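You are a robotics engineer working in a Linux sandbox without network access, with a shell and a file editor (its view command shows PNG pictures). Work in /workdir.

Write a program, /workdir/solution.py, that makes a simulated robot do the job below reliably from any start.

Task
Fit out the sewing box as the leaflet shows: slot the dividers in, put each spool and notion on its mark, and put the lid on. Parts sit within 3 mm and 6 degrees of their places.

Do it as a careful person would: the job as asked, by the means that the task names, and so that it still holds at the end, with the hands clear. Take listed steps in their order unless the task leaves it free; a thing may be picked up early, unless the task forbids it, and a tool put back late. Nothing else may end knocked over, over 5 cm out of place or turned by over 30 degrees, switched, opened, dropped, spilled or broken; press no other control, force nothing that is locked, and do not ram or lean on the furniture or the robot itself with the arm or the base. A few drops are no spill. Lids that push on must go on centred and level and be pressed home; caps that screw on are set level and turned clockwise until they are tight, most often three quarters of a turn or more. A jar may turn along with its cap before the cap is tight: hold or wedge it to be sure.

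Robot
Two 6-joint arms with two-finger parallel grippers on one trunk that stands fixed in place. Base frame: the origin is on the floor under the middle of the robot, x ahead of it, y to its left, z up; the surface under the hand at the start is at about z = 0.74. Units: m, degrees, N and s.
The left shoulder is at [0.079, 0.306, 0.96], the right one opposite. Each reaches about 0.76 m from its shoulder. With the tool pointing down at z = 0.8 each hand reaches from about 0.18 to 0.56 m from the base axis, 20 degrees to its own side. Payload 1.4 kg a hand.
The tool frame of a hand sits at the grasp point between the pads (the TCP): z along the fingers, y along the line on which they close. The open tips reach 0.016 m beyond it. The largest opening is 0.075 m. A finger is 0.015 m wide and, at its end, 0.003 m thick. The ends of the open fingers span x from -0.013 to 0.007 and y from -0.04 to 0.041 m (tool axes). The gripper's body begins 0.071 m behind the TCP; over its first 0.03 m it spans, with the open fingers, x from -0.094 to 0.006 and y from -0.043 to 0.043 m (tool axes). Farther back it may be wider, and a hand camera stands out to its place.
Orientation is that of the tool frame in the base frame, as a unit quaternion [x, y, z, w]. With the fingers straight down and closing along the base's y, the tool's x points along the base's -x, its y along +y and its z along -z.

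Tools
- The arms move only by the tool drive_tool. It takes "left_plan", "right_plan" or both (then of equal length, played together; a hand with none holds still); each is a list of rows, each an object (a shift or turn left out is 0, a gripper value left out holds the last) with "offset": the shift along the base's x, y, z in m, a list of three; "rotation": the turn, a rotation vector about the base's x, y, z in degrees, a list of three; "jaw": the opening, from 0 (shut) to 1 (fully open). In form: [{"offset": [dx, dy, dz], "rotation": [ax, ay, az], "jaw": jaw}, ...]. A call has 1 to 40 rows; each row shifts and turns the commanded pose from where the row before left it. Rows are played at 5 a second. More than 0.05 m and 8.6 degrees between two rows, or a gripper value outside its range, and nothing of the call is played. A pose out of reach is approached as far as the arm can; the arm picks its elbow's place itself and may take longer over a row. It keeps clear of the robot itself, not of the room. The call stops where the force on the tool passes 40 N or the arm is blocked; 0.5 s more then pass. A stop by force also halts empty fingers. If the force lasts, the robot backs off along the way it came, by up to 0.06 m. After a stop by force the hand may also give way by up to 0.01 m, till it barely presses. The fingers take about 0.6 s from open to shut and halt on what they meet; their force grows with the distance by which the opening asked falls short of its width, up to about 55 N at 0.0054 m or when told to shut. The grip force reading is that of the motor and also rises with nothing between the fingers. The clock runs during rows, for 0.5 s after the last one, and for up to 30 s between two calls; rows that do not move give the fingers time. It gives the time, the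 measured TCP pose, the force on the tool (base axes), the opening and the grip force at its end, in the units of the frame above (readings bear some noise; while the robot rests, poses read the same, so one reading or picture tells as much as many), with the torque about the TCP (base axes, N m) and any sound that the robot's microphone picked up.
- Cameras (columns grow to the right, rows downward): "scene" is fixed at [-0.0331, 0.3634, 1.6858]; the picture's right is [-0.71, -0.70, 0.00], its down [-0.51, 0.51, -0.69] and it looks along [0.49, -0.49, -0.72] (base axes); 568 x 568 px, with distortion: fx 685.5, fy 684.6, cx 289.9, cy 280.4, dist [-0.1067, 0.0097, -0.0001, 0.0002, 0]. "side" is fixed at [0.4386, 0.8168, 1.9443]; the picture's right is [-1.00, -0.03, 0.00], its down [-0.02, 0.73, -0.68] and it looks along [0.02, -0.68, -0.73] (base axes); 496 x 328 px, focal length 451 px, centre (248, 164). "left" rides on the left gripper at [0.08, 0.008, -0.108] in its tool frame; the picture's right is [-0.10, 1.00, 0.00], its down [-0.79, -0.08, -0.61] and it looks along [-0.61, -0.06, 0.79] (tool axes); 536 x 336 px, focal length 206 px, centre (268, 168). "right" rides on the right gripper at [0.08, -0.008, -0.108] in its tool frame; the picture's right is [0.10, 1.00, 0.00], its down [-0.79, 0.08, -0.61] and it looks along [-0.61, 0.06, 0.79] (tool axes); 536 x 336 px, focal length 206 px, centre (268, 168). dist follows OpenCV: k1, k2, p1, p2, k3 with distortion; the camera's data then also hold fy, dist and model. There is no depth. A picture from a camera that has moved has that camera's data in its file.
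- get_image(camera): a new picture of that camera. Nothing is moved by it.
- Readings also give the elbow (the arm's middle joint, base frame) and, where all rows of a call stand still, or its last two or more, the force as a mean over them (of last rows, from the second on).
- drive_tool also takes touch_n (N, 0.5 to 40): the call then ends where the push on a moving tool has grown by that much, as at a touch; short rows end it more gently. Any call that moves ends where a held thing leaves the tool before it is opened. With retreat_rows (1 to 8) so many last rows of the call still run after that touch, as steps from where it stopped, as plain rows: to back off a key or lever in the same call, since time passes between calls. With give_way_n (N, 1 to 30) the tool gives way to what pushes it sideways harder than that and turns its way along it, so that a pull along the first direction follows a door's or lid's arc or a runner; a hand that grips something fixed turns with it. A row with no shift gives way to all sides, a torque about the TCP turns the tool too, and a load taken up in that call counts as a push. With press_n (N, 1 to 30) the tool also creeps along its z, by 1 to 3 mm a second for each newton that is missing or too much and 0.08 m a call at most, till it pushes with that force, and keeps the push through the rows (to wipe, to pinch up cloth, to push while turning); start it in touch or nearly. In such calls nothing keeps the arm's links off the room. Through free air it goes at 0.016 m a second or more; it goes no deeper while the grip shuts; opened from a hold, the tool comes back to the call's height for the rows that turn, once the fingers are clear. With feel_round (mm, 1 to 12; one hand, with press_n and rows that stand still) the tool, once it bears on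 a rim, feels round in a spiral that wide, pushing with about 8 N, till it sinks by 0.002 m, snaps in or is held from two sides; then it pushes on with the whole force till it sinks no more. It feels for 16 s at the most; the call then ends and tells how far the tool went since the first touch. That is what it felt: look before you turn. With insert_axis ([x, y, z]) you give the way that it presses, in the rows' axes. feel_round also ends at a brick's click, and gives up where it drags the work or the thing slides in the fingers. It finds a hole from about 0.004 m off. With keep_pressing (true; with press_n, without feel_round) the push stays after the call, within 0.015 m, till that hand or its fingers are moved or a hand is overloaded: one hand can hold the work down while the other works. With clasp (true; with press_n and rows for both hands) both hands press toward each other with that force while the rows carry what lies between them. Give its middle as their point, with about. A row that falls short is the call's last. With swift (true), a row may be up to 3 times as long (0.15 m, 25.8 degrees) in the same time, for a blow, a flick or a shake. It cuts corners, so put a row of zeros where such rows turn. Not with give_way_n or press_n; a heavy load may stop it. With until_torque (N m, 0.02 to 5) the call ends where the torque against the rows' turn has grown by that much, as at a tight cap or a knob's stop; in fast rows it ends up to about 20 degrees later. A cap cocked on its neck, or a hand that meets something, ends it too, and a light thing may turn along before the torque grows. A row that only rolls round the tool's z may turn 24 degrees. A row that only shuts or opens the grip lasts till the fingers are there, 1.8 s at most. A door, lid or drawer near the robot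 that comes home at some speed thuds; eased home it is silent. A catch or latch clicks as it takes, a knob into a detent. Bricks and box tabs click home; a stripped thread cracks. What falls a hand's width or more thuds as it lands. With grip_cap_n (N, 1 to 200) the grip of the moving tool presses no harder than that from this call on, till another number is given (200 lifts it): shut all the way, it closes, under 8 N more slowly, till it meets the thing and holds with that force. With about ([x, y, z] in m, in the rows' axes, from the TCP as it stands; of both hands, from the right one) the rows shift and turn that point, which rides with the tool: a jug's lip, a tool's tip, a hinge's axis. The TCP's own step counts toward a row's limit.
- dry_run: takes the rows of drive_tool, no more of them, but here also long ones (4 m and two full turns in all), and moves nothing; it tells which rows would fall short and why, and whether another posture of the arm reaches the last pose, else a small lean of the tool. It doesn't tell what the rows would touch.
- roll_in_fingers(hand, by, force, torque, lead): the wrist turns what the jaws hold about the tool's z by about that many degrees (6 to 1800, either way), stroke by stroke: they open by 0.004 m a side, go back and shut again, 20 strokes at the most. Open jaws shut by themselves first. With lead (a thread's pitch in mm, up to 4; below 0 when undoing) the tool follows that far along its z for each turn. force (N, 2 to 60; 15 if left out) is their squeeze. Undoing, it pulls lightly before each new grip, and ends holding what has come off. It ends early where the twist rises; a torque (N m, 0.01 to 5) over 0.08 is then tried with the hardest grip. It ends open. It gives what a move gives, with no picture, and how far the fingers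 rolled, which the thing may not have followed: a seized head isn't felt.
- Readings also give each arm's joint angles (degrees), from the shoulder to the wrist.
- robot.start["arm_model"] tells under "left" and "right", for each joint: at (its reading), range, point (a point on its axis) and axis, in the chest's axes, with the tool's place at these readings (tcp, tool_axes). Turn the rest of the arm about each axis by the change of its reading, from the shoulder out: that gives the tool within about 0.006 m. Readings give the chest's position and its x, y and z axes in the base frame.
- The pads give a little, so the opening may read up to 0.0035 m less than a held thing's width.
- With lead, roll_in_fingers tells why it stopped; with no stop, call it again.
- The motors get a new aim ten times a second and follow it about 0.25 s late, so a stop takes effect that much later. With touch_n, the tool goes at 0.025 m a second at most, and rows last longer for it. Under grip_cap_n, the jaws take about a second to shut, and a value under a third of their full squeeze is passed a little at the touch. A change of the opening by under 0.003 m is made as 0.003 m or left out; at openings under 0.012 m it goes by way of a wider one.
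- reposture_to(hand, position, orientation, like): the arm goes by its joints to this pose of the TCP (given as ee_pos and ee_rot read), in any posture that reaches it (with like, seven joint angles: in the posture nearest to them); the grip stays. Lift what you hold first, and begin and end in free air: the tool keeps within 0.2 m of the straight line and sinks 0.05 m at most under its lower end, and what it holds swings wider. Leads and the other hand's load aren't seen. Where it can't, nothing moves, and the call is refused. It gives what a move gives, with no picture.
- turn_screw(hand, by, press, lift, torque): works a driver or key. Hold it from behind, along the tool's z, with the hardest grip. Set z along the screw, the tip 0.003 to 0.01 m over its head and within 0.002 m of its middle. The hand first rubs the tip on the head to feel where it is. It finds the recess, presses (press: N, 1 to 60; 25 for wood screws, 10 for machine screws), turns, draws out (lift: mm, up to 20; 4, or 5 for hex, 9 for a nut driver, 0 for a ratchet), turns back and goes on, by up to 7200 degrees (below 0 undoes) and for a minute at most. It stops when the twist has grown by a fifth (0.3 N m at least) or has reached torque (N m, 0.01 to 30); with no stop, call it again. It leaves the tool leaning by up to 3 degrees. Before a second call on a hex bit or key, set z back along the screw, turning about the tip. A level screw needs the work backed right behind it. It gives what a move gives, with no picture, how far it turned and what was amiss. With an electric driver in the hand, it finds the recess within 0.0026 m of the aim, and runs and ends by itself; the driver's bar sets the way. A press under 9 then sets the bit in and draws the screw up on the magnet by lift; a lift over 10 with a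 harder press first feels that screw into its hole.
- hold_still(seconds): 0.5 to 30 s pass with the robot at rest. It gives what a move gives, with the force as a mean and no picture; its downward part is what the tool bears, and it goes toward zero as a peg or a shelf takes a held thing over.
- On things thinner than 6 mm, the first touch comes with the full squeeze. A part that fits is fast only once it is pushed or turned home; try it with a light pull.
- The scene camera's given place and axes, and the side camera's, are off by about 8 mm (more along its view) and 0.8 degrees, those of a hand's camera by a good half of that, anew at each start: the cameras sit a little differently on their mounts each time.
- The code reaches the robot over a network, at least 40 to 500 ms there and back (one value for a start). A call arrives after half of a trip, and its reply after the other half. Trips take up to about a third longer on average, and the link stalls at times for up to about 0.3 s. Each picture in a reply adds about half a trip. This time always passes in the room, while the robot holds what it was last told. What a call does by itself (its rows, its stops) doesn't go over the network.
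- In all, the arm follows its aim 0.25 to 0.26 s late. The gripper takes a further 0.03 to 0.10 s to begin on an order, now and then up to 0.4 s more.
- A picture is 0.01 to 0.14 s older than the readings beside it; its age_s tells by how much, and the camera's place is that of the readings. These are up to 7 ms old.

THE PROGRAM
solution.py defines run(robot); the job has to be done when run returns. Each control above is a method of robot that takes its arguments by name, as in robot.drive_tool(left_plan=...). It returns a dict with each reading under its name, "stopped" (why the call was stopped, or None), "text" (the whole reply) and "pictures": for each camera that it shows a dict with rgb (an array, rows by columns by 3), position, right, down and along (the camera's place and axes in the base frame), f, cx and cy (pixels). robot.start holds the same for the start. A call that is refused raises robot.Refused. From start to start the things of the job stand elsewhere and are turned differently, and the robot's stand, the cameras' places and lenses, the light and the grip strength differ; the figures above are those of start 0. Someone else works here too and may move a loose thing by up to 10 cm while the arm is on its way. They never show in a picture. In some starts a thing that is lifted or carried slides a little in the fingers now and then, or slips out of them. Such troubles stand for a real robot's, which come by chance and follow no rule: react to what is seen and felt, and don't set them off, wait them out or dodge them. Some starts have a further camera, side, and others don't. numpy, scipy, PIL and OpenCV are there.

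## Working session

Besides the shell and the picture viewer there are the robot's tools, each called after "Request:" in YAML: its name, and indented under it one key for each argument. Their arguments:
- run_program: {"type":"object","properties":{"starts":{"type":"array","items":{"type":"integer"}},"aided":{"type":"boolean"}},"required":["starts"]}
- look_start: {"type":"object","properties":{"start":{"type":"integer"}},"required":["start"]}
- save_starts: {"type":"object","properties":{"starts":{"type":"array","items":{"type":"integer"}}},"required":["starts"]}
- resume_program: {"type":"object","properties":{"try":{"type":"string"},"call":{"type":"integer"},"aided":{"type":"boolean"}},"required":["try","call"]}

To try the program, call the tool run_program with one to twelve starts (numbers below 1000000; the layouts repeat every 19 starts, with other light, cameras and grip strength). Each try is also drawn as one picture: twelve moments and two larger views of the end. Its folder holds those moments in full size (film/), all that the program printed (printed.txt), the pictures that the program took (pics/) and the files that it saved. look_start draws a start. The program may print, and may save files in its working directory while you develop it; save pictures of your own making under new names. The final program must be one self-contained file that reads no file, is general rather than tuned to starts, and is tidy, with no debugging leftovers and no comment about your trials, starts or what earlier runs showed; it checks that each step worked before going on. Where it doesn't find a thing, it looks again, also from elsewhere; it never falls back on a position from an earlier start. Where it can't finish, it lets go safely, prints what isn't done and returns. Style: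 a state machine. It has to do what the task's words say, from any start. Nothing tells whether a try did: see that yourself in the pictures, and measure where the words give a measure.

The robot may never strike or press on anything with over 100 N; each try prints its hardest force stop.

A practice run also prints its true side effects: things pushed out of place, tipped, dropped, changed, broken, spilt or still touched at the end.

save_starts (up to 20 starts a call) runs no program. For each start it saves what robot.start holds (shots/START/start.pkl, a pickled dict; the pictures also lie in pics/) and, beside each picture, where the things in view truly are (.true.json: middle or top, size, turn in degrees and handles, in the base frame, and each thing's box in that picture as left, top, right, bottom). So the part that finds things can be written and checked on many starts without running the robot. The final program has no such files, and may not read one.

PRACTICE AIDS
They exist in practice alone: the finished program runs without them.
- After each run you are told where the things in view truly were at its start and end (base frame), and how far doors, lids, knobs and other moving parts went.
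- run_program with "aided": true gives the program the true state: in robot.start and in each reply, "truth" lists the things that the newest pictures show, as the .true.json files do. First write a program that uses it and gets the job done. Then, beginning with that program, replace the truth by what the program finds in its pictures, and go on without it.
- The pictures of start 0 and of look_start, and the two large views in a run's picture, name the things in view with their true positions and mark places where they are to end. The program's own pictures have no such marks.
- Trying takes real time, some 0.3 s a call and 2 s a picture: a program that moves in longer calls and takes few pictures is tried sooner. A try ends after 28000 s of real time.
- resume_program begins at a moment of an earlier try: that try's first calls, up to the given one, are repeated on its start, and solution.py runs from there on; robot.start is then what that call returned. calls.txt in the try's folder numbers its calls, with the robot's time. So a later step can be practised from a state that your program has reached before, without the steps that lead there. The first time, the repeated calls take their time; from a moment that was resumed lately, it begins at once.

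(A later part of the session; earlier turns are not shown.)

View /workdir/v/a.png

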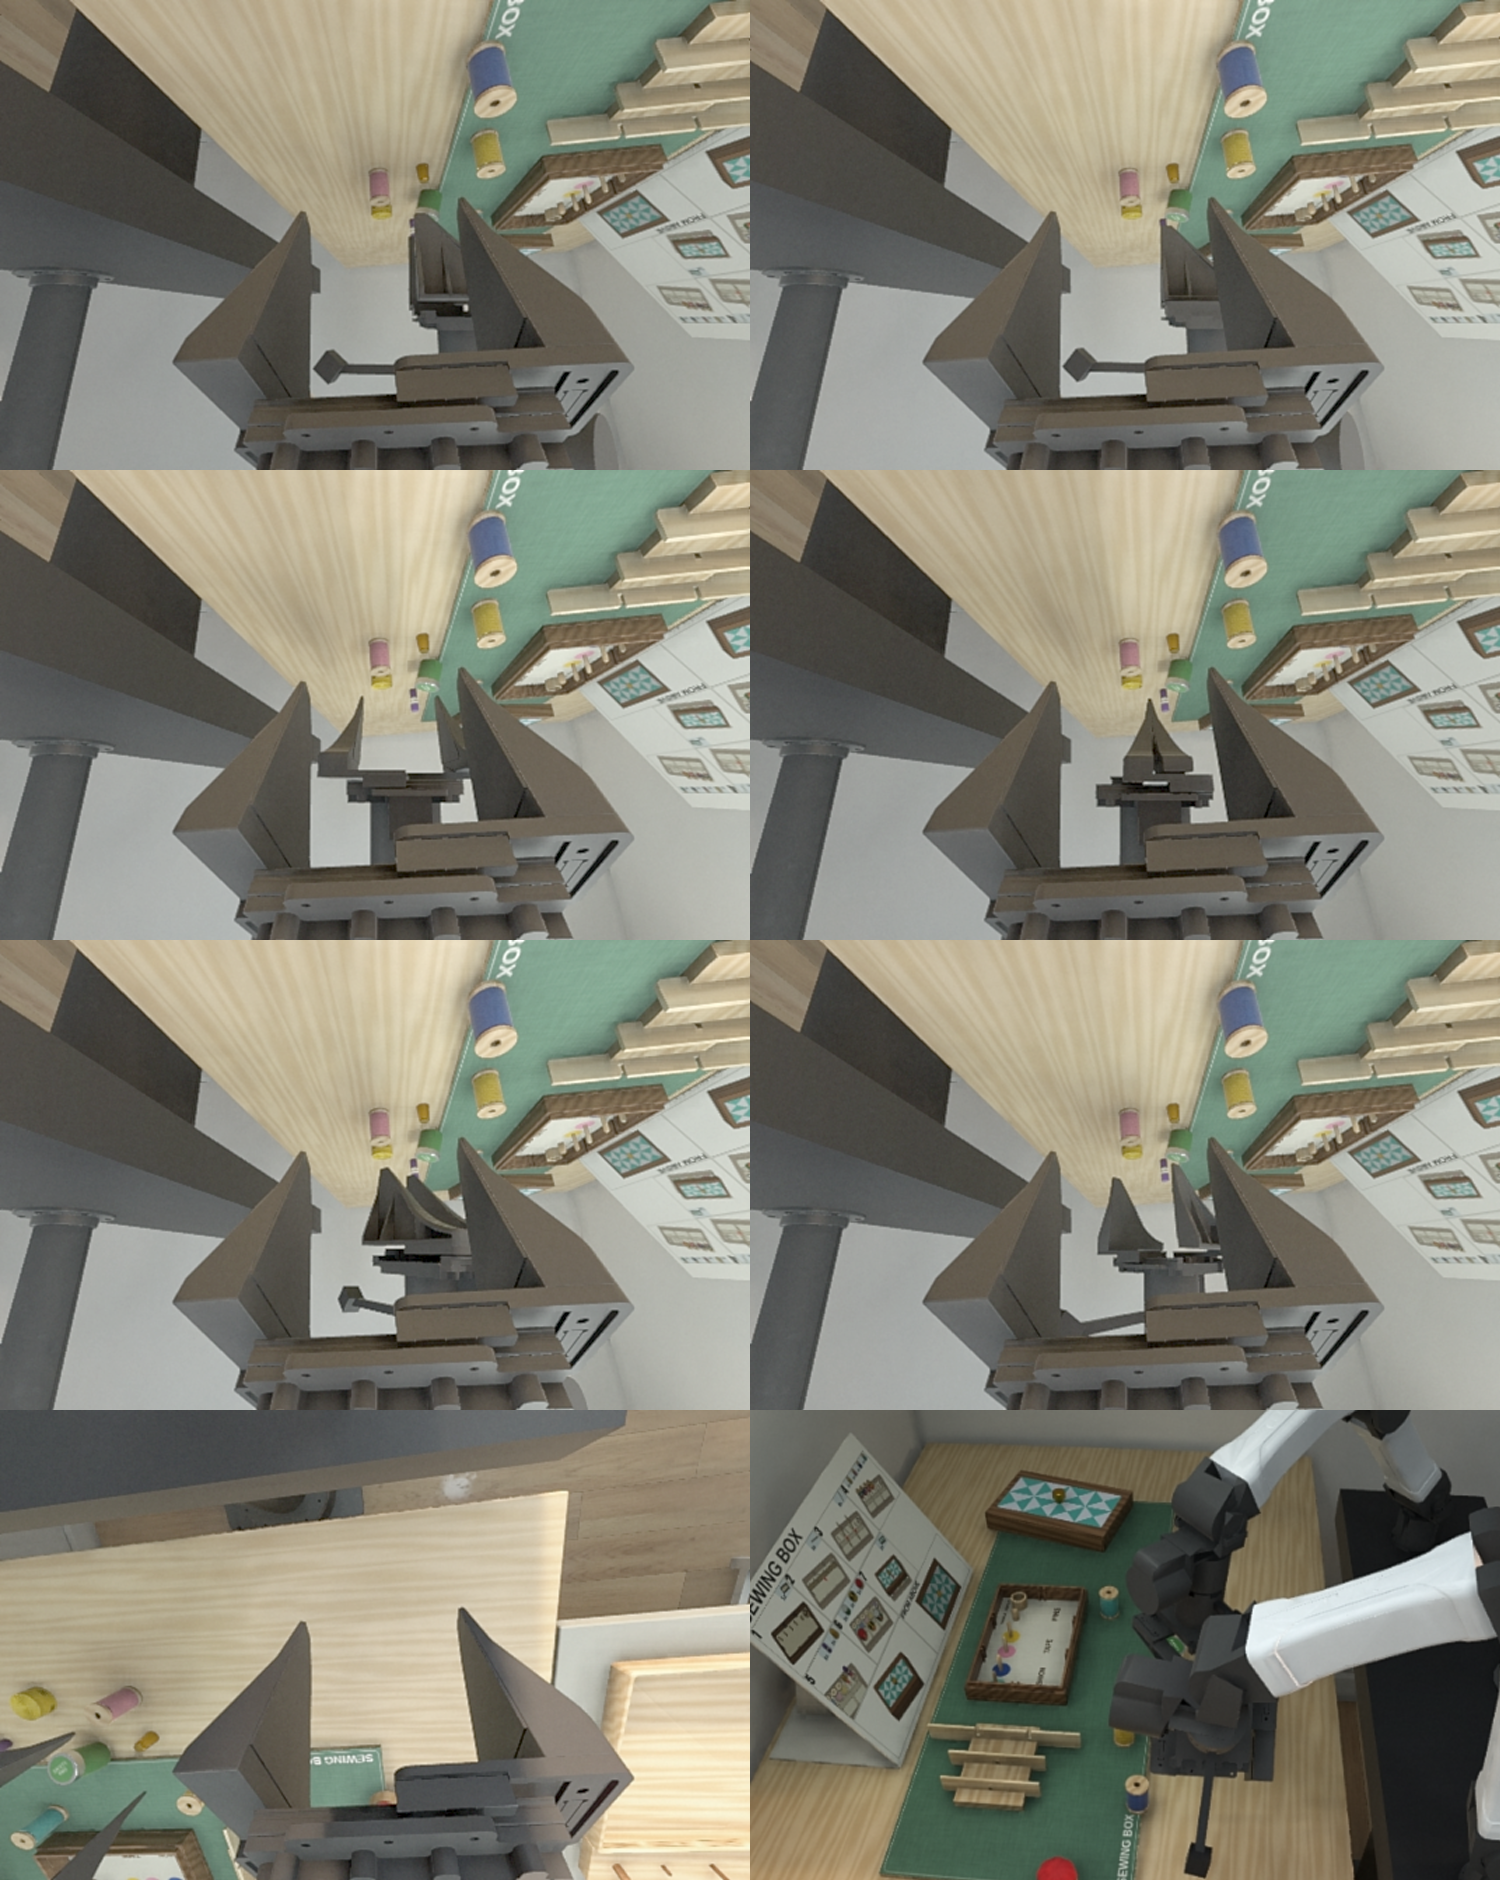

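```bash
cd /workdir; ls; ls runs; cat ak.py; cat ex_lib.py | wc -l; cat vis0.py
```

```text
ak.py
ex_common.py
ex_lib.py
geo.py
k0.py
k1.py
kin.py
mont.py
pics
runs
shots
solution.py
start0
t1.py
t2.py
t3.py
t4.py
t5.py
t6.py
t7.py
t8.py
v
vis0.py
002_start17
003_start2
004_start2
005_start2
005_start9
006_start7
import numpy as np
from scipy.spatial.transform import Rotation as Rot
SH={'left':np.array([0.06,0.3,0.96]),'right':np.array([0.06,-0.3,0.96])}
L1=0.264; L2=np.hypot(0.245,0.06); BEND=np.arctan2(0.06,0.245); LW=0.074; TCP=np.array([0.044,0,0.1663])
DOWN=np.diag([-1.,1,-1])
def rz(a): c,s=np.cos(a),np.sin(a); return np.array([[c,-s,0],[s,c,0],[0,0,1.]])
def ry(a): c,s=np.cos(a),np.sin(a); return np.array([[c,0,s],[0,1,0],[-s,0,c]])
def rx(a): c,s=np.cos(a),np.sin(a); return np.array([[1,0,0],[0,c,-s],[0,s,c]])
def fk(h,q):
    a=q[1]+q[2]-np.pi/2; p=a+q[3]-np.pi/2
    w=np.array([0.02,0,0])+ry(q[1])@[0,0,L1]+ry(a)@[0.245,0,0.06]+ry(p)@[0,0,-LW]
    R=rz(q[0])@ry(p)@rx(-q[4])@rz(-q[5])@DOWN
    T=np.eye(4); T[:3,:3]=R; T[:3,3]=SH[h]+rz(q[0])@w+R@TCP
    return T
def ik(h,T):
    R=T[:3,:3]; w=T[:3,3]-R@TCP-SH[h]; q0=np.arctan2(w[1],w[0])
    M=rz(-q0)@R@DOWN
    p=np.arctan2(M[0,2],M[2,2]); q4=np.arcsin(np.clip(M[1,2],-1,1)); q5=-np.arctan2(M[1,0],M[1,1])
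    j=np.array([np.hypot(w[0],w[1])-0.02,0,w[2]])+ry(p)@[0,0,LW]
    d=np.hypot(j[0],j[2]); c=(d*d-L1*L1-L2*L2)/(2*L1*L2)
    if abs(c)>1: return None
    e=np.arccos(c); q1=np.arctan2(j[0],j[2])-np.arctan2(L2*np.sin(e),L1+L2*np.cos(e)); q2=e+BEND
    return np.array([q0,q1,q2,p-q1-q2+np.pi,q4,q5])
if __name__=='__main__':
    import pickle
    np.set_printoptions(precision=2,suppress=True,linewidth=170)
    L=pickle.load(open('runs/004_start2/log.pkl','rb'))
    for t,r in L:
        if 'hand' not in r: continue
        h=r['hand']; T=np.eye(4); T[:3,3]=r[h+'_ee_pos']; T[:3,:3]=Rot.from_quat(r[h+'_ee_rot']).as_matrix()
        q=ik(h,T); qc=ik(h,r['cmd']); j=np.array(r[h+'_joint angles'])[[0,1,3,4,5,6]]; j[4]-=90
        if h=='left': j*=[-1,1,1,1,-1,-1]
        print(t,h,j,'fk err',(fk(h,np.radians(j))-T)[:3,3]*1e3,'q-qc',j-np.degrees(qc))
68
import numpy as np, cv2
from scipy.spatial.transform import Rotation as Rot
MM=1e-3
PAINT={'walnut':(105,75,55),'liner':(215,218,212),'beech':(215,195,160),'teal':(60,165,165),'blue':(45,75,170),'pink':(215,135,170),'yellow':(210,180,45),
 'hole':(45,35,22),'board':(70,120,95),'table':(205,188,145),'black':(45,47,50),'purple':(85,50,135),'white':(205,205,205),'brass':(135,105,25),'red':(175,30,40),'green':(60,125,60),'steel':(170,175,175),'tape':(195,170,40)}
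NAMES=list(PAINT); COL=np.array([PAINT[n] for n in NAMES],float)
def unit(v): return v/np.linalg.norm(v,axis=-1,keepdims=True)
def inv(T):
    I=np.eye(4); I[:3,:3]=T[:3,:3].T; I[:3,3]=-T[:3,:3].T@T[:3,3]; return I
def app(T,P): return P@T[:3,:3].T+T[:3,3]
def se(x):
    T=np.eye(4); T[:3,:3]=Rot.from_rotvec(x[3:]).as_matrix(); T[:3,3]=x[:3]; return T
class Shape:
    def __init__(s,blocks=(),rounds=(),step=4.0):
        s.lo=np.array([b[0] for b in blocks],float).reshape(-1,3)*MM; s.hi=np.array([b[1] for b in blocks],float).reshape(-1,3)*MM
        s.lo,s.hi=np.minimum(s.lo,s.hi),np.maximum(s.lo,s.hi)
        s.rounds=np.array([r[:6] for r in rounds],float).reshape(-1,6)*MM
        s.paint=np.array([NAMES.index(p[-1]) for p in list(blocks)+list(rounds)]); s.step=step*MM
        P=[];D=[]
        for lo,hi in zip(s.lo,s.hi):
            for a in range(3):
                n=int((hi[a]-lo[a])/s.step+0.6137)
                if not n: continue
                for u in (lo,hi):
                    for v in (lo,hi):
                        p=np.empty((n,3)); p[:,a]=lo[a]+(hi[a]-lo[a])*(np.arange(n)+.5)/n; p[:,(a+1)%3]=u[(a+1)%3]; p[:,(a+2)%3]=v[(a+2)%3]
                        P.append(p); D.append(np.tile(np.eye(3)[a],(n,1)))
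        for x,y,z0,z1,r0,r1 in s.rounds:
            for z,r in ((z0,r0),(z1,r1)):
                n=max(8,int(2*np.pi*r/s.step*1.5+.37)); a=np.arange(n)*2*np.pi/n
                P.append(np.c_[x+r*np.cos(a),y+r*np.sin(a),np.full(n,z)]); D.append(np.c_[-np.sin(a),np.cos(a),0*a])
        s.P=np.vstack(P); s.D=np.vstack(D)
    def outline(s,eye):
        P=[s.P];D=[s.D]
        for x,y,z0,z1,r0,r1 in s.rounds:
            n=int((z1-z0)/s.step*1.5+.6137)
            if not n: continue
            k=(r1-r0)/(z1-z0); d=np.hypot(eye[0]-x,eye[1]-y); c=np.clip((r0+k*(eye[2]-z0))/d,-1,1)
            for sg in (-1,1):
                a=np.arctan2(eye[1]-y,eye[0]-x)+sg*np.arccos(c); e=np.array([np.cos(a),np.sin(a),0])
                A=np.array([x,y,z0])+r0*e; B=np.array([x,y,z1])+r1*e
                P.append(A+np.outer((np.arange(n)+.5)/n,B-A)); D.append(np.tile(unit(B-A),(n,1)))
        return np.vstack(P),np.vstack(D)
    def cast(s,eye,d):
        N=len(d); T=[];Nn=[]
        with np.errstate(all='ignore'):
            if len(s.lo):
                a=(s.lo-eye)[None]/d[:,None]; b=(s.hi-eye)[None]/d[:,None]
                tn=np.minimum(a,b); t0=tn.max(2); t1=np.maximum(a,b).min(2)
                T.append(np.where((t0<=t1)&(t0>0),t0,np.inf))
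            if len(s.rounds):
                x,y,z0,z1,r0,r1=s.rounds.T; k=(r1-r0)/(z1-z0); ox=eye[0]-x; oy=eye[1]-y; ro=r0+k*(eye[2]-z0)
                dx,dy,dz=d[:,0:1],d[:,1:2],d[:,2:3]
                A=dx*dx+dy*dy-(k*dz)**2; B=ox*dx+oy*dy-ro*k*dz; C=ox*ox+oy*oy-ro*ro
                ts=(-B-np.sqrt(B*B-A*C))/A; z=eye[2]+ts*dz
                ts=np.where((ts>0)&(z>=z0)&(z<=z1),ts,np.inf)
                zc=np.where(dz<0,z1,z0); rc=np.where(dz<0,r1,r0); tc=(zc-eye[2])/dz
                tc=np.where((tc>0)&((ox+tc*dx)**2+(oy+tc*dy)**2<=rc*rc),tc,np.inf)
                T.append(np.minimum(ts,tc))
        T=np.hstack(T); i=T.argmin(1); t=T[np.arange(N),i]; n=np.zeros((N,3)); nb=len(s.lo); hit=np.isfinite(t)
        m=np.flatnonzero(hit&(i<nb))
        if len(m): ax=tn[m,i[m]].argmax(1); n[m,ax]=-np.sign(d[m,ax])
        m=np.flatnonzero(hit&(i>=nb))
        if len(m):
            j=i[m]-nb; cap=tc[m,j]<=ts[m,j]; p=eye+d[m]*t[m,None]
            rad=unit(np.c_[p[:,0]-x[j],p[:,1]-y[j]]+1e-9)
            n[m]=np.where(cap[:,None],np.c_[0*rad,-np.sign(d[m,2])],unit(np.c_[rad,-k[j]]))
        return t,s.paint[i],n
class View:
    def __init__(s,pic):
        s.img=pic['rgb'].astype(np.float32); s.f=np.array([pic['f'],pic.get('fy',pic['f'])]); s.c=np.array([pic['cx'],pic['cy']])-0.5
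        s.k=pic['dist'][:2] if 'dist' in pic else (0,0)
        s.T=np.eye(4); s.T[:3,:3]=Rot.from_matrix(np.array([pic['right'],pic['down'],pic['along']]).T).as_matrix(); s.T[:3,3]=pic['position']; s.T0=s.T.copy()
        s.mask=np.zeros(s.img.shape[:2],np.uint8)
    def pix(s,C):
        xy=C[:,:2]/np.maximum(C[:,2:],1e-3); r2=np.minimum((xy*xy).sum(1,keepdims=True),2)
        return xy*(1+s.k[0]*r2+s.k[1]*r2*r2)*s.f+s.c
    def project(s,P): return s.pix(app(inv(s.T),P))
    def rays(s,uv):
        xy=x0=(uv-s.c)/s.f
        for _ in range(4 if s.k[0] else 0):
            r2=(xy*xy).sum(1,keepdims=True); xy=x0/(1+s.k[0]*r2+s.k[1]*r2*r2)
        return unit(np.c_[xy,np.ones(len(xy))])@s.T[:3,:3].T
def trace(view,bodies,d,ground=0.74):
    eye=view.T[:3,3]; t=np.where(d[:,2]<0,(ground-eye[2])/np.minimum(d[:,2],-1e-6),9.); m=np.full(len(d),NAMES.index('table')); n=np.tile([0,0,1.],(len(d),1))
    for sh,T in bodies:
        t1,m1,n1=sh.cast(app(inv(T),eye),d@T[:3,:3]); c=t1<t
        t[c]=t1[c]; m[c]=m1[c]; n[c]=n1[c]@T[:3,:3].T
    return t,m,n
def shade(m,n): return COL[m]*(0.68+0.32*n[:,2:])
def samples(view,bodies,k,mind=0.18):
    sh,T=bodies[k]; eye=view.T[:3,3]; P,D=sh.outline(app(inv(T),eye)); W=app(T,P); C=app(inv(view.T),W); uv=view.pix(C); h,w=view.mask.shape
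    idx=np.flatnonzero((C[:,2]>0.02)&(uv[:,0]>3)&(uv[:,0]<w-4)&(uv[:,1]>3)&(uv[:,1]<h-4))
    idx=idx[view.mask[uv[idx,1].round().astype(int),uv[idx,0].round().astype(int)]==0]
    dist=np.linalg.norm(W[idx]-eye,axis=1); t,_,_=trace(view,bodies,unit(W[idx]-eye)); idx=idx[t>dist-0.0012]
    tg=view.project(W[idx]+1e-4*D[idx]@T[:3,:3].T)-uv[idx]; tg=unit(tg+1e-12); nr=np.c_[-tg[:,1],tg[:,0]]; uv=uv[idx]
    offs=np.array([-1.8,-.3,.3,1.8]); t,m,n=trace(view,bodies,view.rays((uv[None]+offs[:,None,None]*nr[None]).reshape(-1,2)))
    c=np.log(shade(m,n)+15).reshape(4,-1,3); dif=c[2]-c[1]; mag=np.linalg.norm(dif,axis=1); m=m.reshape(4,-1)
    ok=(mag>mind)&(np.linalg.norm(c[0]-c[1],axis=1)<.45*mag)&(np.linalg.norm(c[3]-c[2],axis=1)<.45*mag)
    raw=np.exp(c[2])-np.exp(c[1])
    return dict(idx=idx[ok],P=P[idx[ok]],uv=uv[ok],n=nr[ok],dir=unit(raw[ok]),mag=mag[ok],m=m[1:3,ok])
def measure(view,S,reach):
    t=np.arange(-reach-1,reach+1.01,.5); tg=np.c_[S['n'][:,1],-S['n'][:,0]]
    pr=0
    for o in (-1,0,1):
        q=((S['uv']+o*.8*tg)[:,None]+t[None,:,None]*S['n'][:,None]).astype(np.float32)
        pr=pr+cv2.remap(view.img,q[...,0],q[...,1],cv2.INTER_CUBIC,borderMode=cv2.BORDER_REPLICATE)/3
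    v=(pr*S['dir'][:,None]).sum(2); g=(v[:,3:]+v[:,2:-1]-v[:,1:-2]-v[:,:-3])/2; tt=(t[3:]+t[:-3])/2
    lum=np.linalg.norm(pr[:,3:]+pr[:,:-3],axis=2)/2+25; rel=g/lum
    pk=(g[:,1:-1]>=g[:,:-2])&(g[:,1:-1]>g[:,2:])
    sc=np.where(pk,np.minimum(rel[:,1:-1],.25*S['mag'][:,None])*np.exp(-.5*(tt[1:-1]/reach)**2),-1)
    j=sc.argmax(1)+1; r=np.arange(len(j)); a,b,c=g[r,j-1],g[r,j],g[r,j+1]
    off=tt[j]+.5*.5*(a-c)/np.minimum(a-2*b+c,-1e-6)
    w=np.where(sc[r,j-1]>0.03,np.clip(rel[r,j]/0.2,0,1),0)
    return np.where(w>0,off,0),w
def draw(view,bodies,Ss=(),sc=3,crop=None):
    im=cv2.resize((255*(view.img[...,::-1]/255)**.75).astype(np.uint8),None,fx=sc,fy=sc,interpolation=cv2.INTER_CUBIC)
    for S in Ss:
        for i,p in enumerate(S['uv']):
            good='w' not in S or (S['w'][i]>0 and abs(S['off'][i])<0.7)
            cv2.circle(im,tuple(((p+.5)*sc*16-8).astype(int)),16,(0,255,0) if good else (0,0,255),-1,cv2.LINE_AA,4)
    if crop: im=im[crop[1]*sc:crop[3]*sc,crop[0]*sc:crop[2]*sc]
    return im
def flat(x,y,z,yaw):
    T=se(np.array([x,y,z,0,0,np.radians(yaw)])); return T
```

```bash
cd /workdir; cat ex_lib.py; cat geo.py; cat t1.py | head -40; cat mont.py
```

```text
import numpy as np
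from scipy.spatial.transform import Rotation as Rot
SH={'left':np.array([0.06,0.3,0.96]),'right':np.array([0.06,-0.3,0.96])}
L1=0.264; L2=np.hypot(0.245,0.06); BEND=np.arctan2(0.06,0.245); LW=0.074; TCP=np.array([0.044,0,0.1663])
DOWN=np.diag([-1.,1,-1])
def rz(a): c,s=np.cos(a),np.sin(a); return np.array([[c,-s,0],[s,c,0],[0,0,1.]])
def ry(a): c,s=np.cos(a),np.sin(a); return np.array([[c,0,s],[0,1,0],[-s,0,c]])
def rx(a): c,s=np.cos(a),np.sin(a); return np.array([[1,0,0],[0,c,-s],[0,s,c]])
def fk(h,q):
    a=q[1]+q[2]-np.pi/2; p=a+q[3]-np.pi/2
    w=np.array([0.02,0,0])+ry(q[1])@[0,0,L1]+ry(a)@[0.245,0,0.06]+ry(p)@[0,0,-LW]
    R=rz(q[0])@ry(p)@rx(-q[4])@rz(-q[5])@DOWN
    T=np.eye(4); T[:3,:3]=R; T[:3,3]=SH[h]+rz(q[0])@w+R@TCP
    return T
def ik(h,T):
    R=T[:3,:3]; w=T[:3,3]-R@TCP-SH[h]; q0=np.arctan2(w[1],w[0])
    M=rz(-q0)@R@DOWN
    p=np.arctan2(M[0,2],M[2,2]); q4=np.arcsin(np.clip(M[1,2],-1,1)); q5=-np.arctan2(M[1,0],M[1,1])
    j=np.array([np.hypot(w[0],w[1])-0.02,0,w[2]])+ry(p)@[0,0,LW]
    d=np.hypot(j[0],j[2]); c=(d*d-L1*L1-L2*L2)/(2*L1*L2)
    if abs(c)>1: return None
    e=np.arccos(c); q1=np.arctan2(j[0],j[2])-np.arctan2(L2*np.sin(e),L1+L2*np.cos(e)); q2=e+BEND
    return np.array([q0,q1,q2,p-q1-q2+np.pi,q4,q5])
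import numpy as np, pickle, time, os
from scipy.spatial.transform import Rotation as Rot
np.set_printoptions(precision=4,suppress=True,linewidth=160)
def pose(p,yaw=0,tilt=0,roll=0):
    T=np.eye(4); T[:3,3]=p
    T[:3,:3]=Rot.from_euler('ZYX',[yaw,-tilt,roll],degrees=True).as_matrix()@np.diag([-1,1,-1.])
    return T
class R:
    def __init__(s,robot):
        s.r=robot; s.last=robot.start; s.log=[('start',robot.start)]
        s.cmd={h:s.T(h) for h in ('left','right')}
    def T(s,h):
        T=np.eye(4); T[:3,3]=s.last[h+'_ee_pos']; T[:3,:3]=Rot.from_quat(s.last[h+'_ee_rot']).as_matrix(); return T
    def drive(s,h,rows,tag='',**k):
        s.last=s.r.drive_tool(**{h+'_plan':rows},**k); s.log.append((tag or 'drive',dict(s.last,cmd=s.cmd[h].copy(),hand=h))); return s.last
    def go(s,h,T,jaw=None,step=0.03,hold=1,tag='',**k):
        C=s.cmd[h]; d=T[:3,3]-C[:3,3]; w=Rot.from_matrix(T[:3,:3]@C[:3,:3].T).as_rotvec(degrees=True)
        n=int(max(1,np.ceil(np.linalg.norm(d)/step),np.ceil(np.linalg.norm(w)/7)))
        rows=[{'offset':(d/n).tolist(),'rotation':(w/n).tolist()} for _ in range(n)]+[{'offset':[0,0,0]}]*hold
        if jaw is not None: rows[0]['jaw']=jaw
        s.cmd[h]=T.copy(); r=s.drive(h,rows,tag,**k); M=s.T(h)
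        print(tag,h,'cmd',T[:3,3],'err',(M[:3,3]-T[:3,3])*1e3,Rot.from_matrix(M[:3,:3]@T[:3,:3].T).as_rotvec(degrees=True).round(1),'F',r[h+'_force'],'w',r[h+'_grip_width'],r['stopped'],'t',r['t'],list(r.get('pictures',{})))
        return r
    def pic(s,c,tag=''):
        r=s.r.get_image(camera=c); s.log.append(('pic '+tag,dict(r,last={k:v for k,v in s.last.items() if k!='pictures'}))); return r
    def save(s): pickle.dump(s.log,open('log.pkl','wb'))
LO=np.radians([-100,-60,33,-84,-80,-112]); HI=np.radians([100,100,165,84,80,112])
def okq(q): return q is not None and (q>LO).all() and (q<HI).all()
def mkrows(Ts): return [{'offset':(b[:3,3]-a[:3,3]).tolist(),'rotation':Rot.from_matrix(b[:3,:3]@a[:3,:3].T).as_rotvec(degrees=True).tolist()} for a,b in zip(Ts,Ts[1:])]
class R2(R):
    def jgo(s,h,T,jaw=None,tag='',hold=1,line=False,v=0.035,quiet=False,**k):
        C=s.cmd[h]; q0=ik(h,C); q1=ik(h,T)
        if q1 is None: print(tag,'unreachable'); return None
        w=Rot.from_matrix(T[:3,:3]@C[:3,:3].T).as_rotvec()
        def at(a):
            if not line: return fk(h,q0+(q1-q0)*a)
            M=np.eye(4); M[:3,3]=C[:3,3]*(1-a)+a*T[:3,3]; M[:3,:3]=Rot.from_rotvec(w*a).as_matrix()@C[:3,:3]; return M
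        for n in range(1,41-hold):
            rows=mkrows([at((1-np.cos(np.pi*i/n))/2) for i in range(n+1)])
            if max(np.linalg.norm(r['offset']) for r in rows)<v and max(np.linalg.norm(r['rotation']) for r in rows)<8.4: break
        if jaw is not None: rows[0]['jaw']=jaw
        s.cmd[h]=T.copy(); r=s.drive(h,rows+[{'offset':[0,0,0]}]*hold,tag,**k); M=s.T(h)
        if not quiet: print(tag,h,'cmd',T[:3,3],'err',((M[:3,3]-T[:3,3])*1e3).round(1),'dq',np.degrees(ik(h,M)-q1).round(2),'F',r[h+'_force'],'w',r[h+'_grip_width'],r['stopped'] or '','OUT' if 'out of reach' in r['text'] else '')
        if r['stopped']: s.cmd[h]=M
        return r
from vis0 import *
BOX=dict(ox=113,oy=73,ix=105,iy=65,lx=108.5,ly=68.5,sh=30,top=36,fl=4,ribx=35,riby=0,gap=2.6,ribw=3,ribd=3.5,ribz=32,py=36,p0=-86,p1=-54,p2=-16,p3=16,pt=54,ps=85,pr=2.6,pz=30,dr=12.5,tr=5,tz=20,sr=12.5,sir=9.5,sz=23,ty=36,sy=36)
def boxshape(g):
    g=type('G',(),g); B=[((-g.ix,-g.iy,0),(g.ix,g.iy,g.fl),'liner')]; R=[]
    for s in (-1,1):
        B+=[((-g.ox,s*g.iy,0),(g.ox,s*g.oy,g.sh),'walnut'),((s*g.ix,-g.iy,0),(s*g.ox,g.iy,g.sh),'walnut'),
            ((-g.lx,s*g.iy,g.sh),(g.lx,s*g.ly,g.top),'walnut'),((s*g.ix,-g.iy,g.sh),(s*g.lx,g.iy,g.top),'walnut')]
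        for u in (-1,1):
            B.append(((s*g.ix,g.riby+u*g.gap,g.fl),(s*(g.ix-g.ribd),g.riby+u*(g.gap+g.ribw),g.ribz),'walnut'))
            for v in (-1,1): B.append(((v*g.ribx+u*g.gap,s*g.iy,g.fl),(v*g.ribx+u*(g.gap+g.ribw),s*(g.iy-g.ribd),g.ribz),'walnut'))
    for x,c in zip((g.p0,g.p1,g.p2,g.p3),('teal','blue','pink','yellow')):
        R+=[(x,g.py,g.fl,g.fl+.1,g.dr,g.dr,c),(x,g.py,g.fl,g.pz-2,g.pr,g.pr,'beech'),(x,g.py,g.pz-2,g.pz,g.pr,g.pr-1,'beech')]
    R+=[(g.pt,g.ty,g.fl,g.tz-3,g.tr,g.tr,'beech'),(g.pt,g.ty,g.tz-3,g.tz,g.tr,g.tr-1.5,'beech'),(g.ps,g.sy,g.fl,g.sz,g.sr,g.sr,'beech'),(g.ps,g.sy,g.sz,g.sz+.05,g.sir,g.sir,'hole')]
    return Shape(B,R)
BOARD=Shape([((-400,-155,0),(400,155,8),'board')],step=10)
def darkmask(v):
    im=cv2.GaussianBlur(v.img,(0,0),1); m=((im.max(2)<85)&(im.max(2)-im.min(2)<13)).astype(np.uint8); m[:125]=0
    m=cv2.morphologyEx(m,cv2.MORPH_OPEN,np.ones((3,3),np.uint8)); n,l=cv2.connectedComponents(m); k=np.bincount(l[300:,150:380].ravel()); k[0]=0
    v.mask=cv2.dilate((l==k.argmax()).astype(np.uint8),np.ones((9,9),np.uint8))
def camfit(v,bod,ks,reaches,prior=(0.02,0.06),T0=None):
    T0=v.T.copy() if T0 is None else T0
    for reach in reaches:
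        Ss=[samples(v,bod,k) for k in ks]
        for S in Ss: S['off'],S['w']=measure(v,S,reach)
        W=np.vstack([app(bod[k][1],S['P']) for k,S in zip(ks,Ss)]); n=np.vstack([S['n'] for S in Ss]); w=np.hstack([S['w'] for S in Ss])
        tgt=np.vstack([S['uv']+S['off'][:,None]*S['n'] for S in Ss])
        for it in range(4):
            C=app(inv(v.T),W); r=((v.pix(C)-tgt)*n).sum(1)
            g=np.c_[n*v.f/C[:,2:],-(n*v.f*C[:,:2]).sum(1)/C[:,2]**2]; J=-np.c_[g,np.cross(C,g)]
            ww=w/(1+(r/(.25*reach))**2)**2/(.5+.2*reach)**2
            E=inv(T0)@v.T; e=np.r_[E[:3,3],Rot.from_matrix(E[:3,:3]).as_rotvec()]; L=np.diag(1/np.repeat(prior,3)**2)
            v.T=v.T@se(-np.linalg.solve(J.T@(J*ww[:,None])+L,J.T@(ww*r)+L@e))
    return Ss,float((w*(abs(r)<.8)).sum()/max(len(w),1)),len(w)
def discinit(v,bod,g):
    hsv=cv2.cvtColor(v.img.astype(np.uint8),cv2.COLOR_RGB2HSV); H,S,V=[hsv[...,i].astype(int) for i in range(3)]
    M=[(abs(H-89)<6)&(S>90)&(V>110),(abs(H-113)<8)&(S>130),(abs(H-163)<12)&(S>45)&(V>110),(abs(H-26)<5)&(S>150)&(V>120)]
    W=app(bod[0][1],np.array([[g[k],g['py'],g['fl']] for k in ('p0','p1','p2','p3')])*MM); uv=v.project(W); A=[];B=[]
    for m,u,w in zip(M,uv,W):
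        n,l,st,c=cv2.connectedComponentsWithStats(m.astype(np.uint8)); ok=np.flatnonzero(st[:,4]>25)[1:]
        if len(ok):
            i=ok[np.argmin(np.linalg.norm(c[ok]-u,axis=1)-.5*np.sqrt(st[ok,4]))]
            if np.linalg.norm(c[i]-u)<90: A.append(w);B.append(c[i])
    from scipy.optimize import least_squares
    A=np.array(A);B=np.array(B);T=v.T.copy()
    def f(x):
        v.T=T@se(x); return np.r_[(v.project(A)-B).ravel()/2,x/np.repeat([.012,.05],3)]
    f(least_squares(f,np.zeros(6),loss='cauchy').x)
def bundle(V,mk,g,free,k,reaches,camprior=(0.03,0.1),gp=2.0,fitf=False,ks=None):
    """mk(g)->bodies; optimise camera poses and the free numbers of g on bodies ks"""
    g=dict(g); g0=dict(g); ks=ks or [k]
    for reach in reaches:
        bod=mk(g); alt=[mk(dict(g,**{f:g[f]+1e-3})) for f in free]; nf=len(free)+1; N=nf+6*len(V); H=np.zeros((N,N)); b=np.zeros(N); out={}; tot=[]
        for i,(name,v) in enumerate(V.items()):
          out[name]=[]
          for k in ks:
            S=samples(v,bod,k)
            if not len(S['idx']): continue
            S['off'],S['w']=measure(v,S,reach); out[name].append(S); n=S['n']; r=-S['off']; eye=v.T[:3,3]
            W=app(bod[k][1],S['P']); C=app(inv(v.T),W); gg=np.c_[n*v.f/C[:,2:],-(n*v.f*C[:,:2]).sum(1)/C[:,2]**2]
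            J=np.zeros((len(r),N)); J[:,nf+6*i:nf+6*i+6]=-np.c_[gg,np.cross(C,gg)]
            for j,a in enumerate(alt):
                P2,_=a[k][0].outline(app(inv(a[k][1]),eye)); J[:,j]=((v.project(app(a[k][1],P2[S['idx']]))-S['uv'])*n).sum(1)/1e-3
            if fitf: J[:,nf-1]=((S['uv']-v.c)*n).sum(1)/v.f[0]
            ww=S['w']/(1+(r/(.3*reach))**2)**2; H+=J.T@(J*ww[:,None]); b+=J.T@(ww*r); tot+=list(abs(r[S['w']>0]))
        d=np.r_[np.full(nf,1/gp**2),np.tile(1/np.repeat(camprior,3)**2,len(V))]
        x=-np.linalg.solve(H+np.diag(d),b)
        for j,f in enumerate(free): g[f]+=x[j]
        for i,v in enumerate(V.values()): v.T=v.T@se(x[nf+6*i:nf+6*i+6]); v.f=v.f+x[nf-1]
    sd=np.sqrt(np.diag(np.linalg.inv(H+np.diag(d))))*.5
    print('median',np.median(tot),'f',v.f[0],' '.join(f'{f}={g[f]:.2f}({sd[j]:.2f})' for j,f in enumerate(free)))
    return g,out
import pickle,cv2,numpy as np
from mont import mont
from scipy.spatial.transform import Rotation as Rot
def load(run):
    L=pickle.load(open(f'runs/{run}/log.pkl','rb'))
    return {t[4:]:dict(list(r['pictures'].values())[0],last=r['last']) for t,r in L if t.startswith('pic')}
if __name__=='__main__':
    P=load('004_start2'); Q=load('003_start2')
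    def grid(im,x0,y0,x1,y1,s):
        c=cv2.resize(np.ascontiguousarray(im[y0:y1,x0:x1,::-1]),None,fx=s,fy=s,interpolation=cv2.INTER_CUBIC)
        c=(255*(c/255.)**0.65).astype(np.uint8)
        for x in range((x0+9)//10*10,x1,10): cv2.putText(c,str(x),(int((x-x0+.5)*s)-10,12),0,0.35,(0,0,255)); cv2.line(c,(int((x-x0+.5)*s),14),(int((x-x0+.5)*s),22),(0,0,255))
        for y in range((y0+9)//10*10,y1,10): cv2.putText(c,str(y),(0,int((y-y0+.5)*s)+4),0,0.35,(0,0,255)); cv2.line(c,(24,int((y-y0+.5)*s)),(32,int((y-y0+.5)*s)),(0,0,255))
        return c
    mont([grid(P['R0']['rgb'],130,50,420,190,6),grid(P['R1']['rgb'],160,0,450,155,6)],'v/a.png',1)
import sys,cv2,numpy as np
def mont(ims,out,cols=2,sc=1.0):
    ims=[cv2.imread(i) if isinstance(i,str) else i for i in ims]
    ims=[cv2.resize(i,None,fx=sc,fy=sc,interpolation=cv2.INTER_CUBIC if sc>1 else cv2.INTER_AREA) for i in ims]
    h=max(i.shape[0] for i in ims);w=max(i.shape[1] for i in ims)
    rows=(len(ims)+cols-1)//cols
    M=np.zeros((rows*h,cols*w,3),np.uint8)
    for k,i in enumerate(ims): M[k//cols*h:k//cols*h+i.shape[0],k%cols*w:k%cols*w+i.shape[1]]=i
    cv2.imwrite(out,M)
if __name__=='__main__': mont(sys.argv[4:],sys.argv[1],int(sys.argv[2]),float(sys.argv[3]))
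```

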